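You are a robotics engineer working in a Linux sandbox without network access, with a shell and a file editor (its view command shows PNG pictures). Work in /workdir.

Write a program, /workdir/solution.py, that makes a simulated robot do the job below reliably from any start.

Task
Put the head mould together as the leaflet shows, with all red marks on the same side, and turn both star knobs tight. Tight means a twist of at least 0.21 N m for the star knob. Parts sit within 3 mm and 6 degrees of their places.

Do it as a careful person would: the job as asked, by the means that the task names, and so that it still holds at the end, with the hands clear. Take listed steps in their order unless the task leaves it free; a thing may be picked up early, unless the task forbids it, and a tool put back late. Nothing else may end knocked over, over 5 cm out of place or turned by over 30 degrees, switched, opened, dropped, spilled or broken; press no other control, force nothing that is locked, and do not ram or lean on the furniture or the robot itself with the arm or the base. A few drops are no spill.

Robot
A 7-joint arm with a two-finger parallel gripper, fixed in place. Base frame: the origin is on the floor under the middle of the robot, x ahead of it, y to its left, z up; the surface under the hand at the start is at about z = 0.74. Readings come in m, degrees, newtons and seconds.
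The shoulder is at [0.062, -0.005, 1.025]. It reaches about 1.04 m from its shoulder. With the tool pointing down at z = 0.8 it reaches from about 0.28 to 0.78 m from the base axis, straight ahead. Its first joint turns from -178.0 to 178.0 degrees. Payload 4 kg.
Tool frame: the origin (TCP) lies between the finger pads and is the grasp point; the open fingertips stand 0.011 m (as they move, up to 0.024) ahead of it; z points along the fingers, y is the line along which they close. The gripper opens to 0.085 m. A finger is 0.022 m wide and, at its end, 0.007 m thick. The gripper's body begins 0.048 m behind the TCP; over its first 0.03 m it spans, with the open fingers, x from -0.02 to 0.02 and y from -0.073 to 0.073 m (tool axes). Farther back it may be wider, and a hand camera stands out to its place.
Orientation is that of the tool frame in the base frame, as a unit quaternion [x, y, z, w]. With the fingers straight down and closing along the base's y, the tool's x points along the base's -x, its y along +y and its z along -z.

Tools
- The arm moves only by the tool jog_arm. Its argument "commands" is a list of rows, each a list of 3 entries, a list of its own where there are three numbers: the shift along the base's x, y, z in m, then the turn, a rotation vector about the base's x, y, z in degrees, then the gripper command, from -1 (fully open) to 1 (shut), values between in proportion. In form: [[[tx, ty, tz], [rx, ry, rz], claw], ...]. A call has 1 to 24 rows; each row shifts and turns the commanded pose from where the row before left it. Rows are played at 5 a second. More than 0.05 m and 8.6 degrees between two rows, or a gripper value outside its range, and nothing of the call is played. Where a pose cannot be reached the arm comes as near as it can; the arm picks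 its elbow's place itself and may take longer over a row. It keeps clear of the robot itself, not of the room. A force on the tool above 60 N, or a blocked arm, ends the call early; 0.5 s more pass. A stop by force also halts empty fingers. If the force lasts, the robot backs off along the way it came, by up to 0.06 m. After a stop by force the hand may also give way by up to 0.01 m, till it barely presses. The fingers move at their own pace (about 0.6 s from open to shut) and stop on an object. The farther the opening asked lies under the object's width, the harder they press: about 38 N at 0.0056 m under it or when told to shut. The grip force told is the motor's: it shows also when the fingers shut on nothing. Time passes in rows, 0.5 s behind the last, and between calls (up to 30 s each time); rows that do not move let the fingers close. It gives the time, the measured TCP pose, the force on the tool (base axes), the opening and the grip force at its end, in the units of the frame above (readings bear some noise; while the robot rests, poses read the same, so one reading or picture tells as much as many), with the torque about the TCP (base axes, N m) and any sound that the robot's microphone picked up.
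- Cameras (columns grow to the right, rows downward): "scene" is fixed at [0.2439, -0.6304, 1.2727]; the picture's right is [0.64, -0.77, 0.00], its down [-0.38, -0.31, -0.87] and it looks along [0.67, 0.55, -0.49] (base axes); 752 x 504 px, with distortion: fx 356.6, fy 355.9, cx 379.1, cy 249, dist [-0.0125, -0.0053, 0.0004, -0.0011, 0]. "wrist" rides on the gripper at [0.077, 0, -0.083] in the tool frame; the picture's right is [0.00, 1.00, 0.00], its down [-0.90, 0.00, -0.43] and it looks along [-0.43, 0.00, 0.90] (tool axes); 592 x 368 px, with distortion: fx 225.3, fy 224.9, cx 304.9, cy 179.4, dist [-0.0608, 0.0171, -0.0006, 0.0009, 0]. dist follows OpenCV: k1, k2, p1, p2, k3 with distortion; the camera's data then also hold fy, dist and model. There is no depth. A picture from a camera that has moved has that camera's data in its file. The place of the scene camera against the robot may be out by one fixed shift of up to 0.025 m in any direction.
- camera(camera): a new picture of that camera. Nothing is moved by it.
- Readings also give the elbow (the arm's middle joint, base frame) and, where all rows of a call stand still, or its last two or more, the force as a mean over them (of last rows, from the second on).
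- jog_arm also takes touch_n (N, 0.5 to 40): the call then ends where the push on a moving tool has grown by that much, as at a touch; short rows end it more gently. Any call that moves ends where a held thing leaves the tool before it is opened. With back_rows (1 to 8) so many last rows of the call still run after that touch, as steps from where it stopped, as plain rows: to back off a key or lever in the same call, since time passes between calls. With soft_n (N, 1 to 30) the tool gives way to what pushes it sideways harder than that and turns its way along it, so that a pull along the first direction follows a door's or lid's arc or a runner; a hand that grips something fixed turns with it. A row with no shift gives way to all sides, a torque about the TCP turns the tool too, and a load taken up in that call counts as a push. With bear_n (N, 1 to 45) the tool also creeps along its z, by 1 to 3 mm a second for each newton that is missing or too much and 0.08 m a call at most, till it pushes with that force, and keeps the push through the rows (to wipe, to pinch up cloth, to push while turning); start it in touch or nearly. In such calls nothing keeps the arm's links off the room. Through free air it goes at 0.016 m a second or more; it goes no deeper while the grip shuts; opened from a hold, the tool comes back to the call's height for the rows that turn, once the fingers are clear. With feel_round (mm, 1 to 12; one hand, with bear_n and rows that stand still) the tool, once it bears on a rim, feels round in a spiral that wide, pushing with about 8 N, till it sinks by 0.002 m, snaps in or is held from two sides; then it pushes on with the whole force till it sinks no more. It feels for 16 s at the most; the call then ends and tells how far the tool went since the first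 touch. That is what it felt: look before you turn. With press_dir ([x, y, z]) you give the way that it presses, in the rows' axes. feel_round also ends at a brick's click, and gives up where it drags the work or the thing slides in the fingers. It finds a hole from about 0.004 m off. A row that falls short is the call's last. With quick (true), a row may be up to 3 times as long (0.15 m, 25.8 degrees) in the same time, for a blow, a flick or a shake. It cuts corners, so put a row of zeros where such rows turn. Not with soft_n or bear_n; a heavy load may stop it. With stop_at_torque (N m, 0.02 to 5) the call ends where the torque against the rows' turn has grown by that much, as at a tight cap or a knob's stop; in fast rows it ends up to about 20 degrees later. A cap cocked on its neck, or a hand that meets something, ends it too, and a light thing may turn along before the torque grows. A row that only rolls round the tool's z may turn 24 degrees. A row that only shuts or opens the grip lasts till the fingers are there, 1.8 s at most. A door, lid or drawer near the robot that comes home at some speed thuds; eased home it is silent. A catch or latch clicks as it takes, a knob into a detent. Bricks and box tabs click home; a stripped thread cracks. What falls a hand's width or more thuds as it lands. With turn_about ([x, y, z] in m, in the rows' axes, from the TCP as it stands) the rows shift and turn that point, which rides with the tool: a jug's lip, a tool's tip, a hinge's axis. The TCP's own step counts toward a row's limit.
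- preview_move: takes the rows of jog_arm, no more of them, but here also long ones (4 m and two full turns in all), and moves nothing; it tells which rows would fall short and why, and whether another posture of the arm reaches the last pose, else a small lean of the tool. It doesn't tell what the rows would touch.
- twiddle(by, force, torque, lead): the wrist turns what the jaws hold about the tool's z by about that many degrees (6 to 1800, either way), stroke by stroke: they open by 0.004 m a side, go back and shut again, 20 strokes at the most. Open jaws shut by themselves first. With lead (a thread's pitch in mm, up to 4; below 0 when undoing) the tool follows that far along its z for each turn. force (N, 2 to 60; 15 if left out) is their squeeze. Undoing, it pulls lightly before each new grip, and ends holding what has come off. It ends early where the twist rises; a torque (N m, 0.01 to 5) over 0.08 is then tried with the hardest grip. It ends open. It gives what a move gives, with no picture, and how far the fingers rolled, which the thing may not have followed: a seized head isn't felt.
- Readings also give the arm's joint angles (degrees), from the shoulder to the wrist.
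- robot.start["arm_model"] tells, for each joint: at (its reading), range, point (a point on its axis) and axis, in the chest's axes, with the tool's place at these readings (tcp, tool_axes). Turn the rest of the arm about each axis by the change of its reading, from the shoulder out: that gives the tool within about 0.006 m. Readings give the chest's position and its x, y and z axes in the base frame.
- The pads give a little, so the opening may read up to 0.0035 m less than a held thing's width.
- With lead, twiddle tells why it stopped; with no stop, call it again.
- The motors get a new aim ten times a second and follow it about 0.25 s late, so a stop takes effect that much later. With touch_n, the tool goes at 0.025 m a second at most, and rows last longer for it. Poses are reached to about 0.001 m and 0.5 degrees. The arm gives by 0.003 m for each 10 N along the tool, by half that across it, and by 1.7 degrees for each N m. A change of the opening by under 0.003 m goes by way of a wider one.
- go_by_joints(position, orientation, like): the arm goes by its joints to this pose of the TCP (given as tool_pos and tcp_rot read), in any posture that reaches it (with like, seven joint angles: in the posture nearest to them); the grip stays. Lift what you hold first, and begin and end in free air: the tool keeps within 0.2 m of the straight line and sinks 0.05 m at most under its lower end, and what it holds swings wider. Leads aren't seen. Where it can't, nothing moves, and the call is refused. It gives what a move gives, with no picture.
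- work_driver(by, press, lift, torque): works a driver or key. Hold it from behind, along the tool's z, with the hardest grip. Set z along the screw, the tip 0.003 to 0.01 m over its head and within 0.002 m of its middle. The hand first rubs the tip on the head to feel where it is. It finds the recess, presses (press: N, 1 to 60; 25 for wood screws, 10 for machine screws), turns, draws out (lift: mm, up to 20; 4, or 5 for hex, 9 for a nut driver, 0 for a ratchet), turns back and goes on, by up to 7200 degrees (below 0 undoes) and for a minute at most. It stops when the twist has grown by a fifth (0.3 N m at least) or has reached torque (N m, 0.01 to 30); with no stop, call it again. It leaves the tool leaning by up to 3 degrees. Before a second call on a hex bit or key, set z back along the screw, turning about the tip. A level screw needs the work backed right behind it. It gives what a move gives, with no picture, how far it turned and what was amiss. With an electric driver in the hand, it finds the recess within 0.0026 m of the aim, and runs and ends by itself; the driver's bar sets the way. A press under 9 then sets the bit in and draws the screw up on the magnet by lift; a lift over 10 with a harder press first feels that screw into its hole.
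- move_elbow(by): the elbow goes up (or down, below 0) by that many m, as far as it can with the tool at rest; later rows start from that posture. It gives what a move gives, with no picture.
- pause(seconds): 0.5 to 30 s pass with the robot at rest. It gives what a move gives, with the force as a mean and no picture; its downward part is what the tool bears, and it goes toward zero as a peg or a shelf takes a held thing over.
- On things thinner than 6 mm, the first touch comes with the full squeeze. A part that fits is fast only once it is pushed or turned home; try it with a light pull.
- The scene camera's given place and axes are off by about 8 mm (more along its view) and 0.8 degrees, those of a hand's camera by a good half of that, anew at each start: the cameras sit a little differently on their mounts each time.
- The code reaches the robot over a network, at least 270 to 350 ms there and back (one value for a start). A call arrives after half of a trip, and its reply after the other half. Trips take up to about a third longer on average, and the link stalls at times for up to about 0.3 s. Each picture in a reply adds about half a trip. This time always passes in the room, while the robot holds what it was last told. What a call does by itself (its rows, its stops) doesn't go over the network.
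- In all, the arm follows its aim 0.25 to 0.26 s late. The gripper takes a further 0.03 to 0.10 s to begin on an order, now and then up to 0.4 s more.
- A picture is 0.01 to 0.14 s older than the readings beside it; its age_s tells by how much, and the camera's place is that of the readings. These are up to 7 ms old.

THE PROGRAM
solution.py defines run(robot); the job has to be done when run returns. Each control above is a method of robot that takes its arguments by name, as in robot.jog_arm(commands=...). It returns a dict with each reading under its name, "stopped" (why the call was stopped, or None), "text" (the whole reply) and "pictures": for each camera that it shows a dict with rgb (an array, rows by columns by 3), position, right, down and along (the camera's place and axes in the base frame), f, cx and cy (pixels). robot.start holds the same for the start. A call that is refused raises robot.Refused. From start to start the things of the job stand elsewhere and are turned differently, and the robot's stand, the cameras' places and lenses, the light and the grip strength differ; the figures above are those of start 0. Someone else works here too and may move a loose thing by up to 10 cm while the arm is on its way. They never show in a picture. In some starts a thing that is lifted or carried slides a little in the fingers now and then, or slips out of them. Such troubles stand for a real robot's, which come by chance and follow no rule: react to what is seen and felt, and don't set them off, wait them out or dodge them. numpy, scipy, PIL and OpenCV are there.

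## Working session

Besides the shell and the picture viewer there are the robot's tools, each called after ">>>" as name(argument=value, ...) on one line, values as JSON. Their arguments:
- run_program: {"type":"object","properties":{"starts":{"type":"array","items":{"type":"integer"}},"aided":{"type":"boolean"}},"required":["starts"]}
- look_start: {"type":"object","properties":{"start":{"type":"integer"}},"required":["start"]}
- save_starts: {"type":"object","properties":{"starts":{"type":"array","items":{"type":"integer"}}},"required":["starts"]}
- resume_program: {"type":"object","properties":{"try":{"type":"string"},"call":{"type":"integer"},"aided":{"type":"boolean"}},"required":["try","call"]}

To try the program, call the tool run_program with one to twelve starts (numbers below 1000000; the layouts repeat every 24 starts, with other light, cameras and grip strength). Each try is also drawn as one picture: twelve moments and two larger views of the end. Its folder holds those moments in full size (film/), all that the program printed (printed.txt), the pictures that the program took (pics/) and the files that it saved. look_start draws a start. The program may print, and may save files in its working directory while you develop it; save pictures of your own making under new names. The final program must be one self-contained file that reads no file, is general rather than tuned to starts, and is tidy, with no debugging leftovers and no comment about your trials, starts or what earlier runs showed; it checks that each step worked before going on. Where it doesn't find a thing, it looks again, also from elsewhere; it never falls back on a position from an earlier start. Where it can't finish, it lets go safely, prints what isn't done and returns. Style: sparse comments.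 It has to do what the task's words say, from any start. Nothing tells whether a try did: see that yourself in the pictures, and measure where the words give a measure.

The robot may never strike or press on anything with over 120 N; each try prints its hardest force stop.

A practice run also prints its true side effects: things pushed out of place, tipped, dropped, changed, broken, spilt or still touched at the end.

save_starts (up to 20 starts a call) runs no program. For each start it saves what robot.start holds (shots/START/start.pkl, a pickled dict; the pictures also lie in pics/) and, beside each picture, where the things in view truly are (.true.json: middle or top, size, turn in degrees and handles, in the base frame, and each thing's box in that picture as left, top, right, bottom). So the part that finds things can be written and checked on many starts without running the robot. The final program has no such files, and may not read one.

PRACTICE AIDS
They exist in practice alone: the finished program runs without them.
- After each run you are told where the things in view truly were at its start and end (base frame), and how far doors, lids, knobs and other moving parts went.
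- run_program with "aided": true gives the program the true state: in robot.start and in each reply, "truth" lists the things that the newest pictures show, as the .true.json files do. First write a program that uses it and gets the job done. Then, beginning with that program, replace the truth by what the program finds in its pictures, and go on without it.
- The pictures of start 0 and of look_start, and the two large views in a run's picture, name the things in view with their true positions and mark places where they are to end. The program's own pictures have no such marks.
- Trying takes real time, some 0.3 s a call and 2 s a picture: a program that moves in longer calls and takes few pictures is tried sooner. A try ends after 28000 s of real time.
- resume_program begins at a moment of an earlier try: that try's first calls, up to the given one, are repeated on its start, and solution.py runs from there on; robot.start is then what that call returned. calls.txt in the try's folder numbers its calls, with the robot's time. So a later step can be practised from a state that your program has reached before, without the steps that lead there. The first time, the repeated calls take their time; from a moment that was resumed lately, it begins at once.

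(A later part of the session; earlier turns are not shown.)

>>> run_program(starts=[1023,1024,1025,1026,1027,1028])

```text
start 1023: the program ran to its end; ended at 1184 s after 488 calls; force stops 0; side effects: none; picture: runs/040_start1023/film.png
truly, at the start (base frame, m): mould base middle [0.544, 0.015, 0.785], turned 103.0 degrees; core pin middle [0.706, -0.129, 0.756], turned 28.0 degrees; lower mould block middle [0.655, 0.358, 0.76], turned -82.0 degrees; upper mould block middle [0.503, 0.161, 0.752], turned 19.0 degrees; core pin middle [0.831, -0.216, 0.756], turned 34.0 degrees; lower mould block middle [0.679, 0.278, 0.76], turned -66.0 degrees; upper mould block middle [0.59, 0.255, 0.752], turned -154.0 degrees; clamp plate middle [0.681, 0.019, 0.745], turned -74.0 degrees; sprue bush middle [0.702, -0.186, 0.763], turned 70.0 degrees; star knob middle [0.788, 0.11, 0.75], turned -160.0 degrees; star knob middle [0.523, -0.199, 0.754], turned 58.0 degrees; pin tray middle [0.559, -0.242, 0.748], turned -77.0 degrees
truly, at the end (base frame, m): mould base middle [0.544, 0.015, 0.785], turned 103.0 degrees; lower mould block middle [0.536, 0.047, 0.774], turned 103.0 degrees; upper mould block middle [0.536, 0.048, 0.796], turned 103.0 degrees; lower mould block middle [0.551, -0.017, 0.774], turned 103.0 degrees; upper mould block middle [0.552, -0.017, 0.796], turned 103.0 degrees; clamp plate middle [0.544, 0.015, 0.813], turned -77.0 degrees; sprue bush middle [0.545, 0.015, 0.805], turned 68.0 degrees; star knob middle [0.528, 0.086, 0.828], turned 66.0 degrees; star knob middle [0.56, -0.056, 0.828], turned -177.0 degrees; block tray middle [0.706, 0.329, 0.748], turned -74.0 degrees; pin tray middle [0.559, -0.242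, 0.748], turned -77.0 degrees; leaflet middle [0.959, 0.05, 0.873], turned -88.0 degrees
The mould is together and tight.

start 1024: the program ran to its end; ended at 1455 s after 589 calls; force stops 0; side effects: none; picture: runs/040_start1024/film.png
truly, at the start (base frame, m): mould base middle [0.584, 0.059, 0.785], turned -88.0 degrees; core pin middle [0.766, 0.004, 0.756], turned -90.0 degrees; lower mould block middle [0.612, 0.348, 0.76], turned -95.0 degrees; upper mould block middle [0.466, 0.246, 0.752], turned 100.0 degrees; core pin middle [0.618, -0.208, 0.76], turned 29.0 degrees; lower mould block middle [0.616, 0.265, 0.76], turned -79.0 degrees; upper mould block middle [0.705, 0.304, 0.756], turned 140.0 degrees; clamp plate middle [0.692, 0.054, 0.745], turned -90.0 degrees; sprue bush middle [0.498, 0.037, 0.763], turned 151.0 degrees; star knob middle [0.678, -0.24, 0.75], turned 8.0 degrees; star knob middle [0.488, -0.087, 0.75], turned 136.0 degrees; pin tray middle [0.565, -0.244, 0.748], turned -75.0 degrees
truly, at the end (base frame, m): mould base middle [0.584, 0.059, 0.785], turned -88.0 degrees; lower mould block middle [0.586, 0.026, 0.774], turned -88.0 degrees; upper mould block middle [0.583, 0.091, 0.796], turned -88.0 degrees; lower mould block middle [0.583, 0.092, 0.774], turned -88.0 degrees; upper mould block middle [0.586, 0.026, 0.796], turned -87.0 degrees; clamp plate middle [0.584, 0.059, 0.813], turned 92.0 degrees; sprue bush middle [0.584, 0.059, 0.805], turned 109.0 degrees; star knob middle [0.587, -0.014, 0.828], turned 16.0 degrees; star knob middle [0.581, 0.132, 0.828], turned -118.0 degrees; block tray middle [0.654, 0.308, 0.748], turned -87.0 degrees; drilled block middle [0.75, -0.11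, 0.75], turned -90.0 degrees; leaflet middle [0.913, -0.006, 0.873], turned -89.0 degrees; pin tray middle [0.565, -0.244, 0.748], turned -75.0 degrees
Setback: the lower block slipped out of the fingers.
Setback: the upper block slipped out of the fingers.
The mould is together and tight.

start 1025: the program ran to its end; ended at 1207 s after 510 calls; force stops 0; side effects: none; picture: runs/040_start1025/film.png
truly, at the start (base frame, m): mould base middle [0.464, 0.036, 0.785], turned -55.0 degrees; core pin middle [0.627, -0.218, 0.76], turned 27.0 degrees; lower mould block middle [0.608, 0.34, 0.76], turned -93.0 degrees; upper mould block middle [0.687, 0.348, 0.756], turned -79.0 degrees; core pin middle [0.743, -0.205, 0.756], turned 171.0 degrees; lower mould block middle [0.615, 0.257, 0.76], turned -77.0 degrees; upper mould block middle [0.529, 0.203, 0.752], turned 83.0 degrees; clamp plate middle [0.628, 0.066, 0.745], turned -112.0 degrees; sprue bush middle [0.752, 0.156, 0.763], turned 66.0 degrees; star knob middle [0.709, -0.346, 0.75], turned 9.0 degrees; star knob middle [0.441, -0.23, 0.75], turned -177.0 degrees; pin tray middle [0.61, -0.2, 0.748], turned -90.0 degrees
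truly, at the end (base frame, m): mould base middle [0.464, 0.036, 0.785], turned -55.0 degrees; lower mould block middle [0.483, 0.01, 0.774], turned -55.0 degrees; upper mould block middle [0.483, 0.01, 0.796], turned -55.0 degrees; lower mould block middle [0.445, 0.063, 0.774], turned -54.0 degrees; upper mould block middle [0.445, 0.063, 0.796], turned -54.0 degrees; clamp plate middle [0.465, 0.036, 0.813], turned 125.0 degrees; sprue bush middle [0.465, 0.036, 0.805], turned 2.0 degrees; star knob middle [0.506, -0.023, 0.828], turned -3.0 degrees; star knob middle [0.422, 0.096, 0.828], turned 15.0 degrees; block tray middle [0.651, 0.302, 0.748], turned -85.0 degrees; pin tray middle [0.61, -0.2, 0.748], turned -90.0 degrees; drilled block middle [0.75, -0.11, 0.75], turned -90.0 degrees
The mould is together and tight.

start 1026: the program ran to its end; ended at 1302 s after 529 calls; force stops 0; side effects: none; picture: runs/040_start1026/film.png
truly, at the start (base frame, m): mould base middle [0.519, 0.104, 0.785], turned 179.0 degrees; core pin middle [0.57, 0.01, 0.756], turned 141.0 degrees; lower mould block middle [0.559, 0.38, 0.76], turned -121.0 degrees; upper mould block middle [0.607, 0.301, 0.756], turned -93.0 degrees; core pin middle [0.631, -0.067, 0.756], turned 70.0 degrees; lower mould block middle [0.526, 0.303, 0.76], turned -105.0 degrees; upper mould block middle [0.769, 0.255, 0.752], turned 72.0 degrees; clamp plate middle [0.734, 0.036, 0.745], turned -101.0 degrees; sprue bush middle [0.663, 0.105, 0.763], turned -95.0 degrees; star knob middle [0.382, -0.173, 0.75], turned 33.0 degrees; star knob middle [0.433, -0.016, 0.75], turned -127.0 degrees; block tray middle [0.579, 0.326, 0.748], turned -113.0 degrees
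truly, at the end (base frame, m): mould base middle [0.519, 0.104, 0.785], turned 179.0 degrees; lower mould block middle [0.552, 0.103, 0.774], turned 179.0 degrees; upper mould block middle [0.552, 0.103, 0.796], turned 179.0 degrees; lower mould block middle [0.486, 0.104, 0.774], turned 179.0 degrees; upper mould block middle [0.486, 0.104, 0.796], turned 179.0 degrees; clamp plate middle [0.519, 0.104, 0.813], turned -1.0 degrees; sprue bush middle [0.519, 0.104, 0.805], turned 60.0 degrees; star knob middle [0.446, 0.105, 0.828], turned 120.0 degrees; star knob middle [0.592, 0.103, 0.828], turned -60.0 degrees; block tray middle [0.579, 0.326, 0.748], turned -113.0 degrees; pin tray middle [0.61, -0.2, 0.748], turned -90.0 degrees; drilled block middle [0.75, -0.11, 0.75], turned -90.0 degrees
Setback: the upper block is not where it was.
The mould is together and tight.

start 1027: the program ran to its end; ended at 1229 s after 507 calls; force stops 0; side effects: none; picture: runs/040_start1027/film.png
truly, at the start (base frame, m): mould base middle [0.636, 0.01, 0.785], turned -98.0 degrees; core pin middle [0.545, -0.206, 0.756], turned 52.0 degrees; lower mould block middle [0.665, 0.339, 0.76], turned -100.0 degrees; upper mould block middle [0.399, 0.082, 0.752], turned 44.0 degrees; core pin middle [0.432, -0.153, 0.756], turned 145.0 degrees; lower mould block middle [0.662, 0.255, 0.76], turned -84.0 degrees; upper mould block middle [0.512, 0.112, 0.752], turned 132.0 degrees; clamp plate middle [0.756, 0.058, 0.745], turned -91.0 degrees; sprue bush middle [0.806, -0.208, 0.763], turned -90.0 degrees; star knob middle [0.826, -0.382, 0.75], turned -105.0 degrees; star knob middle [0.448, -0.009, 0.75], turned 157.0 degrees
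truly, at the end (base frame, m): mould base middle [0.636, 0.01, 0.785], turned -98.0 degrees; lower mould block middle [0.631, -0.023, 0.774], turned -98.0 degrees; upper mould block middle [0.631, -0.023, 0.796], turned -98.0 degrees; lower mould block middle [0.64, 0.042, 0.774], turned -98.0 degrees; upper mould block middle [0.64, 0.042, 0.796], turned -98.0 degrees; clamp plate middle [0.636, 0.01, 0.813], turned 82.0 degrees; sprue bush middle [0.635, 0.01, 0.805], turned 52.0 degrees; star knob middle [0.626, -0.063, 0.828], turned -24.0 degrees; star knob middle [0.646, 0.082, 0.828], turned -153.0 degrees; pin tray middle [0.66, -0.25, 0.748], turned -90.0 degrees; drilled block middle [0.8, -0.16, 0.75], turned -90.0 degrees; leaflet middle [0.953, -0.013, 0.873], turned -93.0 degrees; block tray middle [0.703, 0.295, 0.748], turned -92.0 degrees
The mould is together and tight.

start 1028: the program ran to its end; ended at 1219 s after 504 calls; force stops 0; side effects: none; picture: runs/040_start1028/film.png
truly, at the start (base frame, m): mould base middle [0.587, -0.034, 0.785], turned -5.0 degrees; core pin middle [0.611, -0.284, 0.76], turned 141.0 degrees; lower mould block middle [0.671, 0.297, 0.76], turned -90.0 degrees; upper mould block middle [0.453, 0.081, 0.752], turned 119.0 degrees; core pin middle [0.48, -0.22, 0.756], turned -56.0 degrees; lower mould block middle [0.682, 0.214, 0.76], turned -74.0 degrees; upper mould block middle [0.807, 0.023, 0.752], turned 176.0 degrees; clamp plate middle [0.735, 0.0, 0.745], turned -93.0 degrees; sprue bush middle [0.651, -0.122, 0.763], turned -162.0 degrees; star knob middle [0.423, -0.255, 0.75], turned 141.0 degrees; star knob middle [0.596, -0.434, 0.75], turned 70.0 degrees; block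 tray middle [0.716, 0.261, 0.748], turned -82.0 degrees; leaflet middle [0.959, 0.044, 0.873], turned -88.0 degrees
truly, at the end (base frame, m): mould base middle [0.587, -0.034, 0.785], turned -6.0 degrees; lower mould block middle [0.619, -0.038, 0.774], turned -6.0 degrees; upper mould block middle [0.555, -0.032, 0.796], turned -6.0 degrees; lower mould block middle [0.554, -0.032, 0.774], turned -6.0 degrees; upper mould block middle [0.619, -0.038, 0.796], turned -6.0 degrees; clamp plate middle [0.587, -0.034, 0.813], turned -6.0 degrees; sprue bush middle [0.587, -0.034, 0.805], turned 72.0 degrees; star knob middle [0.514, -0.027, 0.828], turned -103.0 degrees; star knob middle [0.66, -0.041, 0.828], turned 6.0 degrees; pin tray middle [0.66, -0.25, 0.748], turned -90.0 degrees; drilled block middle [0.8, -0.16, 0.75], turned -90.0 degrees; block tray middle [0.716, 0.261, 0.748], turned -82.0 degrees
The mould is together and tight.
```

>>> run_program(starts=[1029,1030,1031,1032,1034,1043])

```text
start 1029: the program ran to its end; ended at 1249 s after 560 calls; force stops 0; side effects: none; picture: runs/041_start1029/film.png
truly, at the start (base frame, m): mould base middle [0.453, 0.079, 0.785], turned -168.0 degrees; core pin middle [0.721, -0.011, 0.756], turned -104.0 degrees; lower mould block middle [0.477, 0.364, 0.76], turned -87.0 degrees; upper mould block middle [0.572, 0.364, 0.756], turned 171.0 degrees; core pin middle [0.527, -0.03, 0.756], turned 110.0 degrees; lower mould block middle [0.493, 0.282, 0.76], turned -71.0 degrees; upper mould block middle [0.666, 0.317, 0.752], turned 64.0 degrees; clamp plate middle [0.701, 0.11, 0.745], turned -86.0 degrees; sprue bush middle [0.641, 0.078, 0.763], turned -33.0 degrees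; star knob middle [0.509, -0.247, 0.754], turned -161.0 degrees; star knob middle [0.728, -0.208, 0.75], turned 24.0 degrees; block tray middle [0.524, 0.331, 0.748], turned -79.0 degrees
truly, at the end (base frame, m): mould base middle [0.453, 0.079, 0.785], turned -168.0 degrees; lower mould block middle [0.421, 0.072, 0.774], turned -168.0 degrees; upper mould block middle [0.485, 0.087, 0.796], turned -168.0 degrees; lower mould block middle [0.485, 0.087, 0.774], turned -168.0 degrees; upper mould block middle [0.421, 0.072, 0.796], turned -168.0 degrees; clamp plate middle [0.453, 0.079, 0.813], turned -168.0 degrees; sprue bush middle [0.453, 0.079, 0.805], turned 143.0 degrees; star knob middle [0.524, 0.095, 0.828], turned -53.0 degrees; star knob middle [0.381, 0.064, 0.828], turned -74.0 degrees; block tray middle [0.524, 0.331, 0.748], turned -79.0 degrees; pin tray middle [0.539, -0.234, 0.748], turned -98.0 degrees; drilled block middle [0.75, -0.11, 0.75], turned -90.0 degrees
The mould is together and tight.

start 1030: the program ran to its end; ended at 1181 s after 507 calls; force stops 0; side effects: none; picture: runs/041_start1030/film.png
truly, at the start (base frame, m): mould base middle [0.53, 0.107, 0.785], turned -164.0 degrees; core pin middle [0.573, -0.203, 0.76], turned 3.0 degrees; lower mould block middle [0.578, 0.4, 0.76], turned -100.0 degrees; upper mould block middle [0.746, 0.328, 0.752], turned 104.0 degrees; core pin middle [0.678, -0.168, 0.76], turned 6.0 degrees; lower mould block middle [0.574, 0.316, 0.76], turned -84.0 degrees; upper mould block middle [0.654, 0.313, 0.756], turned -98.0 degrees; clamp plate middle [0.716, 0.05, 0.745], turned -66.0 degrees; sprue bush middle [0.496, -0.03, 0.763], turned 42.0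 degrees; star knob middle [0.803, -0.185, 0.75], turned 86.0 degrees; star knob middle [0.461, -0.213, 0.75], turned -152.0 degrees; pin tray middle [0.61, -0.2, 0.748], turned -90.0 degrees; drilled block middle [0.75, -0.11, 0.75], turned -90.0 degrees
truly, at the end (base frame, m): mould base middle [0.53, 0.107, 0.785], turned -164.0 degrees; lower mould block middle [0.562, 0.116, 0.774], turned -164.0 degrees; upper mould block middle [0.498, 0.098, 0.796], turned -164.0 degrees; lower mould block middle [0.498, 0.098, 0.774], turned -164.0 degrees; upper mould block middle [0.562, 0.117, 0.796], turned -164.0 degrees; clamp plate middle [0.53, 0.107, 0.813], turned 16.0 degrees; sprue bush middle [0.53, 0.108, 0.805], turned -47.0 degrees; star knob middle [0.46, 0.087, 0.828], turned -48.0 degrees; star knob middle [0.6, 0.127, 0.828], turned -53.0 degrees; block tray middle [0.616, 0.357, 0.748], turned -92.0 degrees; pin tray middle [0.61, -0.2, 0.748], turned -90.0 degrees; drilled block middle [0.75, -0.11, 0.75], turned -90.0 degrees; leaflet middle [0.9, 0.064, 0.873], turned -90.0 degrees
The mould is together and tight.

start 1031: the program ran to its end; ended at 1399 s after 603 calls; force stops 0; side effects: none; picture: runs/041_start1031/film.png
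truly, at the start (base frame, m): mould base middle [0.538, 0.046, 0.785], turned -63.0 degrees; core pin middle [0.73, -0.238, 0.756], turned 91.0 degrees; lower mould block middle [0.34, 0.228, 0.756], turned 84.0 degrees; upper mould block middle [0.77, 0.053, 0.752], turned -53.0 degrees; core pin middle [0.76, -0.158, 0.756], turned 27.0 degrees; lower mould block middle [0.597, 0.292, 0.76], turned -91.0 degrees; upper mould block middle [0.699, 0.3, 0.756], turned -13.0 degrees; clamp plate middle [0.677, 0.058, 0.745], turned -103.0 degrees; sprue bush middle [0.696, -0.069, 0.763], turned -45.0 degrees; star knob middle [0.489, -0.116, 0.75], turned -27.0 degrees; star knob middle [0.551, -0.153, 0.754], turned 77.0 degrees; pin tray middle [0.61, -0.2, 0.748], turned -90.0 degrees
truly, at the end (base frame, m): mould base middle [0.537, 0.046, 0.785], turned -62.0 degrees; lower mould block middle [0.553, 0.016, 0.774], turned -62.0 degrees; upper mould block middle [0.553, 0.016, 0.796], turned -62.0 degrees; lower mould block middle [0.523, 0.075, 0.774], turned -62.0 degrees; upper mould block middle [0.522, 0.075, 0.796], turned -63.0 degrees; clamp plate middle [0.537, 0.046, 0.813], turned 118.0 degrees; sprue bush middle [0.538, 0.046, 0.805], turned -118.0 degrees; star knob middle [0.504, 0.11, 0.828], turned 37.0 degrees; star knob middle [0.571, -0.019, 0.828], turned 88.0 degrees; block tray middle [0.643, 0.327, 0.748], turned -99.0 degrees; pin tray middle [0.61, -0.2, 0.748], turned -90.0 degrees; leaflet middle [0.919, 0.05, 0.873], turned -90.0 degrees
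Setback: the lower block slipped out of the fingers.
Setback: the clamp plate is not where it was.
The mould is together and tight.

start 1032: the program ran to its end; ended at 1188 s after 483 calls; force stops 0; side effects: none; picture: runs/041_start1032/film.png
truly, at the start (base frame, m): mould base middle [0.621, 0.038, 0.785], turned 84.0 degrees; core pin middle [0.669, -0.268, 0.76], turned -140.0 degrees; lower mould block middle [0.578, 0.321, 0.76], turned -95.0 degrees; upper mould block middle [0.674, 0.237, 0.756], turned 151.0 degrees; core pin middle [0.673, -0.203, 0.76], turned 71.0 degrees; lower mould block middle [0.582, 0.237, 0.76], turned -79.0 degrees; upper mould block middle [0.805, 0.195, 0.752], turned 19.0 degrees; clamp plate middle [0.78, 0.029, 0.745], turned -90.0 degrees; sprue bush middle [0.531, -0.115, 0.763], turned -88.0 degrees; star knob middle [0.528, 0.119, 0.75], turned 128.0 degrees; star knob middle [0.497, 0.033, 0.75], turned -21.0 degrees
truly, at the end (base frame, m): mould base middle [0.621, 0.038, 0.785], turned 84.0 degrees; lower mould block middle [0.624, 0.071, 0.774], turned 84.0 degrees; upper mould block middle [0.618, 0.005, 0.796], turned 85.0 degrees; lower mould block middle [0.617, 0.005, 0.774], turned 85.0 degrees; upper mould block middle [0.624, 0.071, 0.796], turned 84.0 degrees; clamp plate middle [0.621, 0.038, 0.813], turned 84.0 degrees; sprue bush middle [0.621, 0.039, 0.805], turned -105.0 degrees; star knob middle [0.628, 0.111, 0.828], turned 113.0 degrees; star knob middle [0.614, -0.035, 0.828], turned -9.0 degrees; pin tray middle [0.655, -0.197, 0.748], turned -94.0 degrees; drilled block middle [0.8, -0.11, 0.75], turned -90.0 degrees; block tray middle [0.62, 0.281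, 0.748], turned -87.0 degrees; leaflet middle [0.957, 0.087, 0.873], turned -89.0 degrees
The mould is together and tight.

start 1034: the program ran to its end; ended at 1154 s after 473 calls; force stops 0; side effects: none; picture: runs/041_start1034/film.png
truly, at the start (base frame, m): mould base middle [0.533, 0.031, 0.785], turned -180.0 degrees; core pin middle [0.617, -0.06, 0.756], turned -49.0 degrees; lower mould block middle [0.58, 0.247, 0.76], turned -98.0 degrees; upper mould block middle [0.384, 0.122, 0.752], turned 94.0 degrees; core pin middle [0.43, -0.231, 0.756], turned -15.0 degrees; lower mould block middle [0.58, 0.163, 0.76], turned -82.0 degrees; upper mould block middle [0.771, 0.173, 0.752], turned -172.0 degrees; clamp plate middle [0.692, -0.042, 0.745], turned -87.0 degrees; sprue bush middle [0.723, -0.316, 0.763], turned -43.0 degrees; star knob middle [0.771, 0.094, 0.75], turned -77.0 degrees; star knob middle [0.457, -0.069, 0.75], turned 63.0 degrees; pin tray middle [0.525, -0.229, 0.748], turned -94.0 degrees; block tray middle [0.62, 0.205, 0.748], turned -90.0 degrees; drilled block middle [0.75, -0.21, 0.75], turned -90.0 degrees; leaflet middle [0.919, -0.05, 0.873], turned -90.0 degrees
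truly, at the end (base frame, m): mould base middle [0.533, 0.031, 0.785], turned 180.0 degrees; lower mould block middle [0.566, 0.031, 0.774], turned -180.0 degrees; upper mould block middle [0.566, 0.031, 0.796], turned 180.0 degrees; lower mould block middle [0.5, 0.031, 0.774], turned -180.0 degrees; upper mould block middle [0.501, 0.031, 0.796], turned 180.0 degrees; clamp plate middle [0.533, 0.031, 0.813], turned 0.0 degrees; sprue bush middle [0.533, 0.031, 0.805], turned -12.0 degrees; star knob middle [0.46, 0.031, 0.828], turned 111.0 degrees; star knob middle [0.606, 0.031, 0.828], turned -154.0 degrees; block tray middle [0.62, 0.205, 0.748], turned -90.0 degrees; pin tray middle [0.526, -0.229, 0.748], turned -94.0 degrees; drilled block middle [0.75, -0.21, 0.75], turned -90.0 degrees; leaflet middle [0.919, -0.05, 0.873], turned -90.0 degrees
The mould is together and tight.

start 1043: the program ran to its end; ended at 1240 s after 524 calls; force stops 0; side effects: none; picture: runs/041_start1043/film.png
truly, at the start (base frame, m): mould base middle [0.383, -0.51, 0.785], turned 49.0 degrees; core pin middle [0.299, -0.819, 0.756], turned -139.0 degrees; lower mould block middle [0.637, -0.356, 0.76], turned -152.0 degrees; upper mould block middle [0.389, -0.259, 0.752], turned -83.0 degrees; core pin middle [0.123, -0.552, 0.756], turned 93.0 degrees; lower mould block middle [0.569, -0.406, 0.76], turned -136.0 degrees; upper mould block middle [0.516, -0.627, 0.752], turned 143.0 degrees; clamp plate middle [0.425, -0.607, 0.745], turned -135.0 degrees; sprue bush middle [0.256, -0.567, 0.763], turned 147.0 degrees; star knob middle [0.378, -0.369, 0.75], turned -17.0 degrees; star knob middle [0.046, -0.599, 0.75], turned -169.0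 degrees; pin tray middle [0.219, -0.714, 0.748], turned -135.0 degrees
truly, at the end (base frame, m): mould base middle [0.383, -0.51, 0.785], turned 48.0 degrees; lower mould block middle [0.405, -0.485, 0.774], turned 48.0 degrees; upper mould block middle [0.361, -0.535, 0.796], turned 48.0 degrees; lower mould block middle [0.361, -0.535, 0.774], turned 48.0 degrees; upper mould block middle [0.405, -0.486, 0.796], turned 48.0 degrees; clamp plate middle [0.383, -0.51, 0.813], turned -132.0 degrees; sprue bush middle [0.383, -0.509, 0.805], turned -75.0 degrees; star knob middle [0.334, -0.565, 0.828], turned 14.0 degrees; star knob middle [0.431, -0.455, 0.828], turned -56.0 degrees; drilled block middle [0.382, -0.749, 0.75], turned -135.0 degrees; pin tray middle [0.219, -0.714, 0.748], turned -135.0 degrees; leaflet middle [0.614, -0.756, 0.873], turned -135.0 degrees; block tray middle [0.627, -0.413, 0.748], turned -144.0 degrees
The mould is together and tight.
```

View /workdir/runs/041_start1031/film.png

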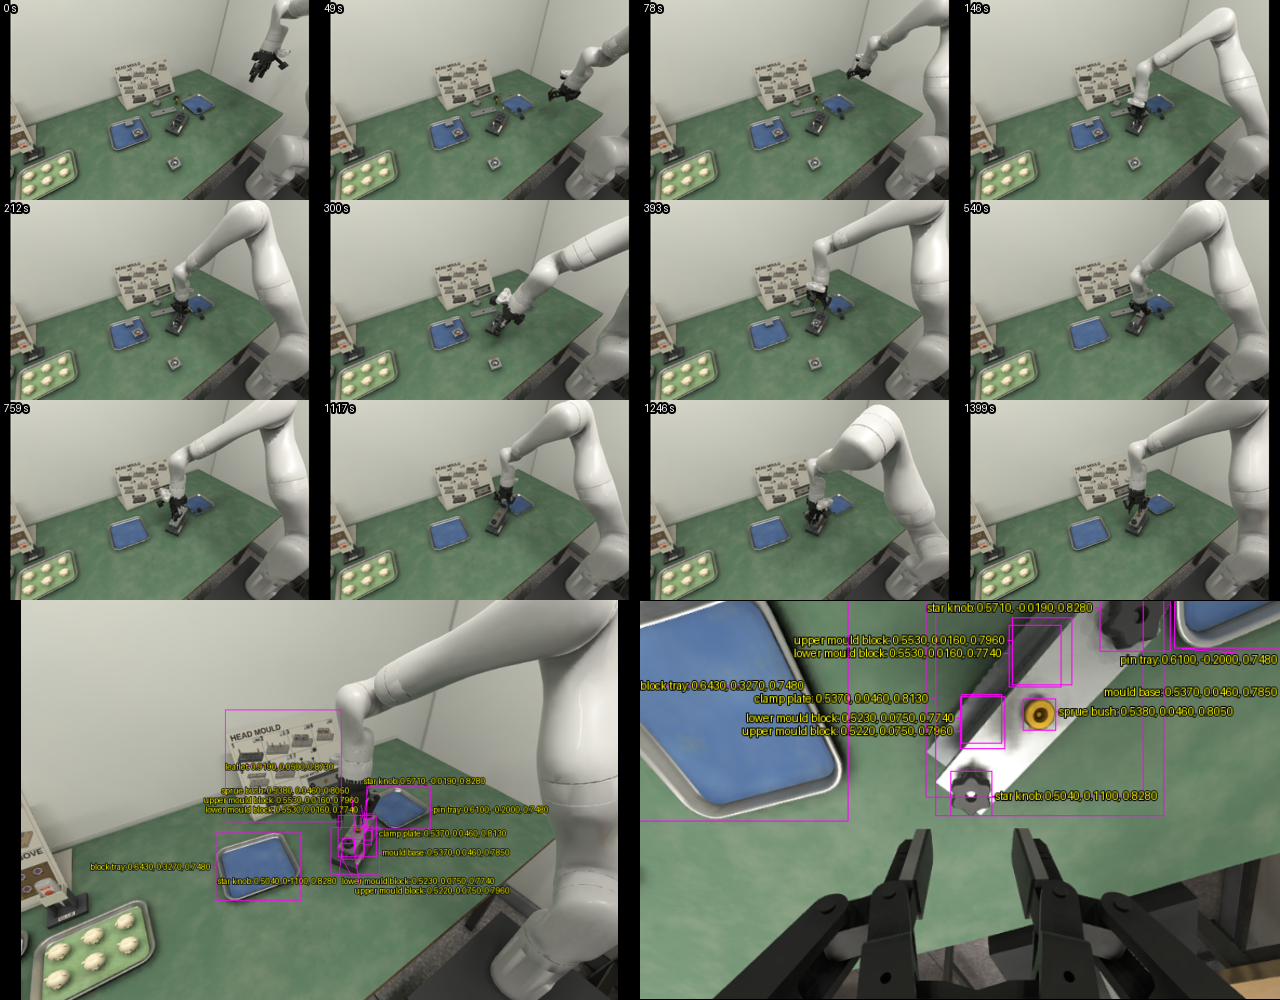

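```bash
cd /workdir; cmp solution.py runs/041_start1043/solution.py && cmp solution.py runs/040_start1023/solution.py && echo same; grep -n "#" solution.py | grep -v -- "----"; grep -n "print(" solution.py; wc -l solution.py
```

```text
same
1405:        if not self.missing:  # else the lost part may merely hide the fitted ones
718:    def footprint(self, points):
765:                heights = np.maximum(heights, self.footprint(points) * np.float32(points[:, 2].max() - self.level))
770:        free = sum(self.footprint(thing.points) for thing in known) == 0
777:                if free[self.footprint(thing.points) > 0].mean() > 0.7:
784:        circle = self.footprint(near + 130 * COMPASS) > 0
816:            area = self.footprint(thing.points) > 0
825:        explained = np.uint8(sum(self.footprint(thing.points) for thing in known) > 0)
1775:                print(f'Setback: {setback}.')
1790:        print('The mould is together and tight.' if self.finished else f'Not done: {", ".join(undone)}.')
1799 solution.py
```

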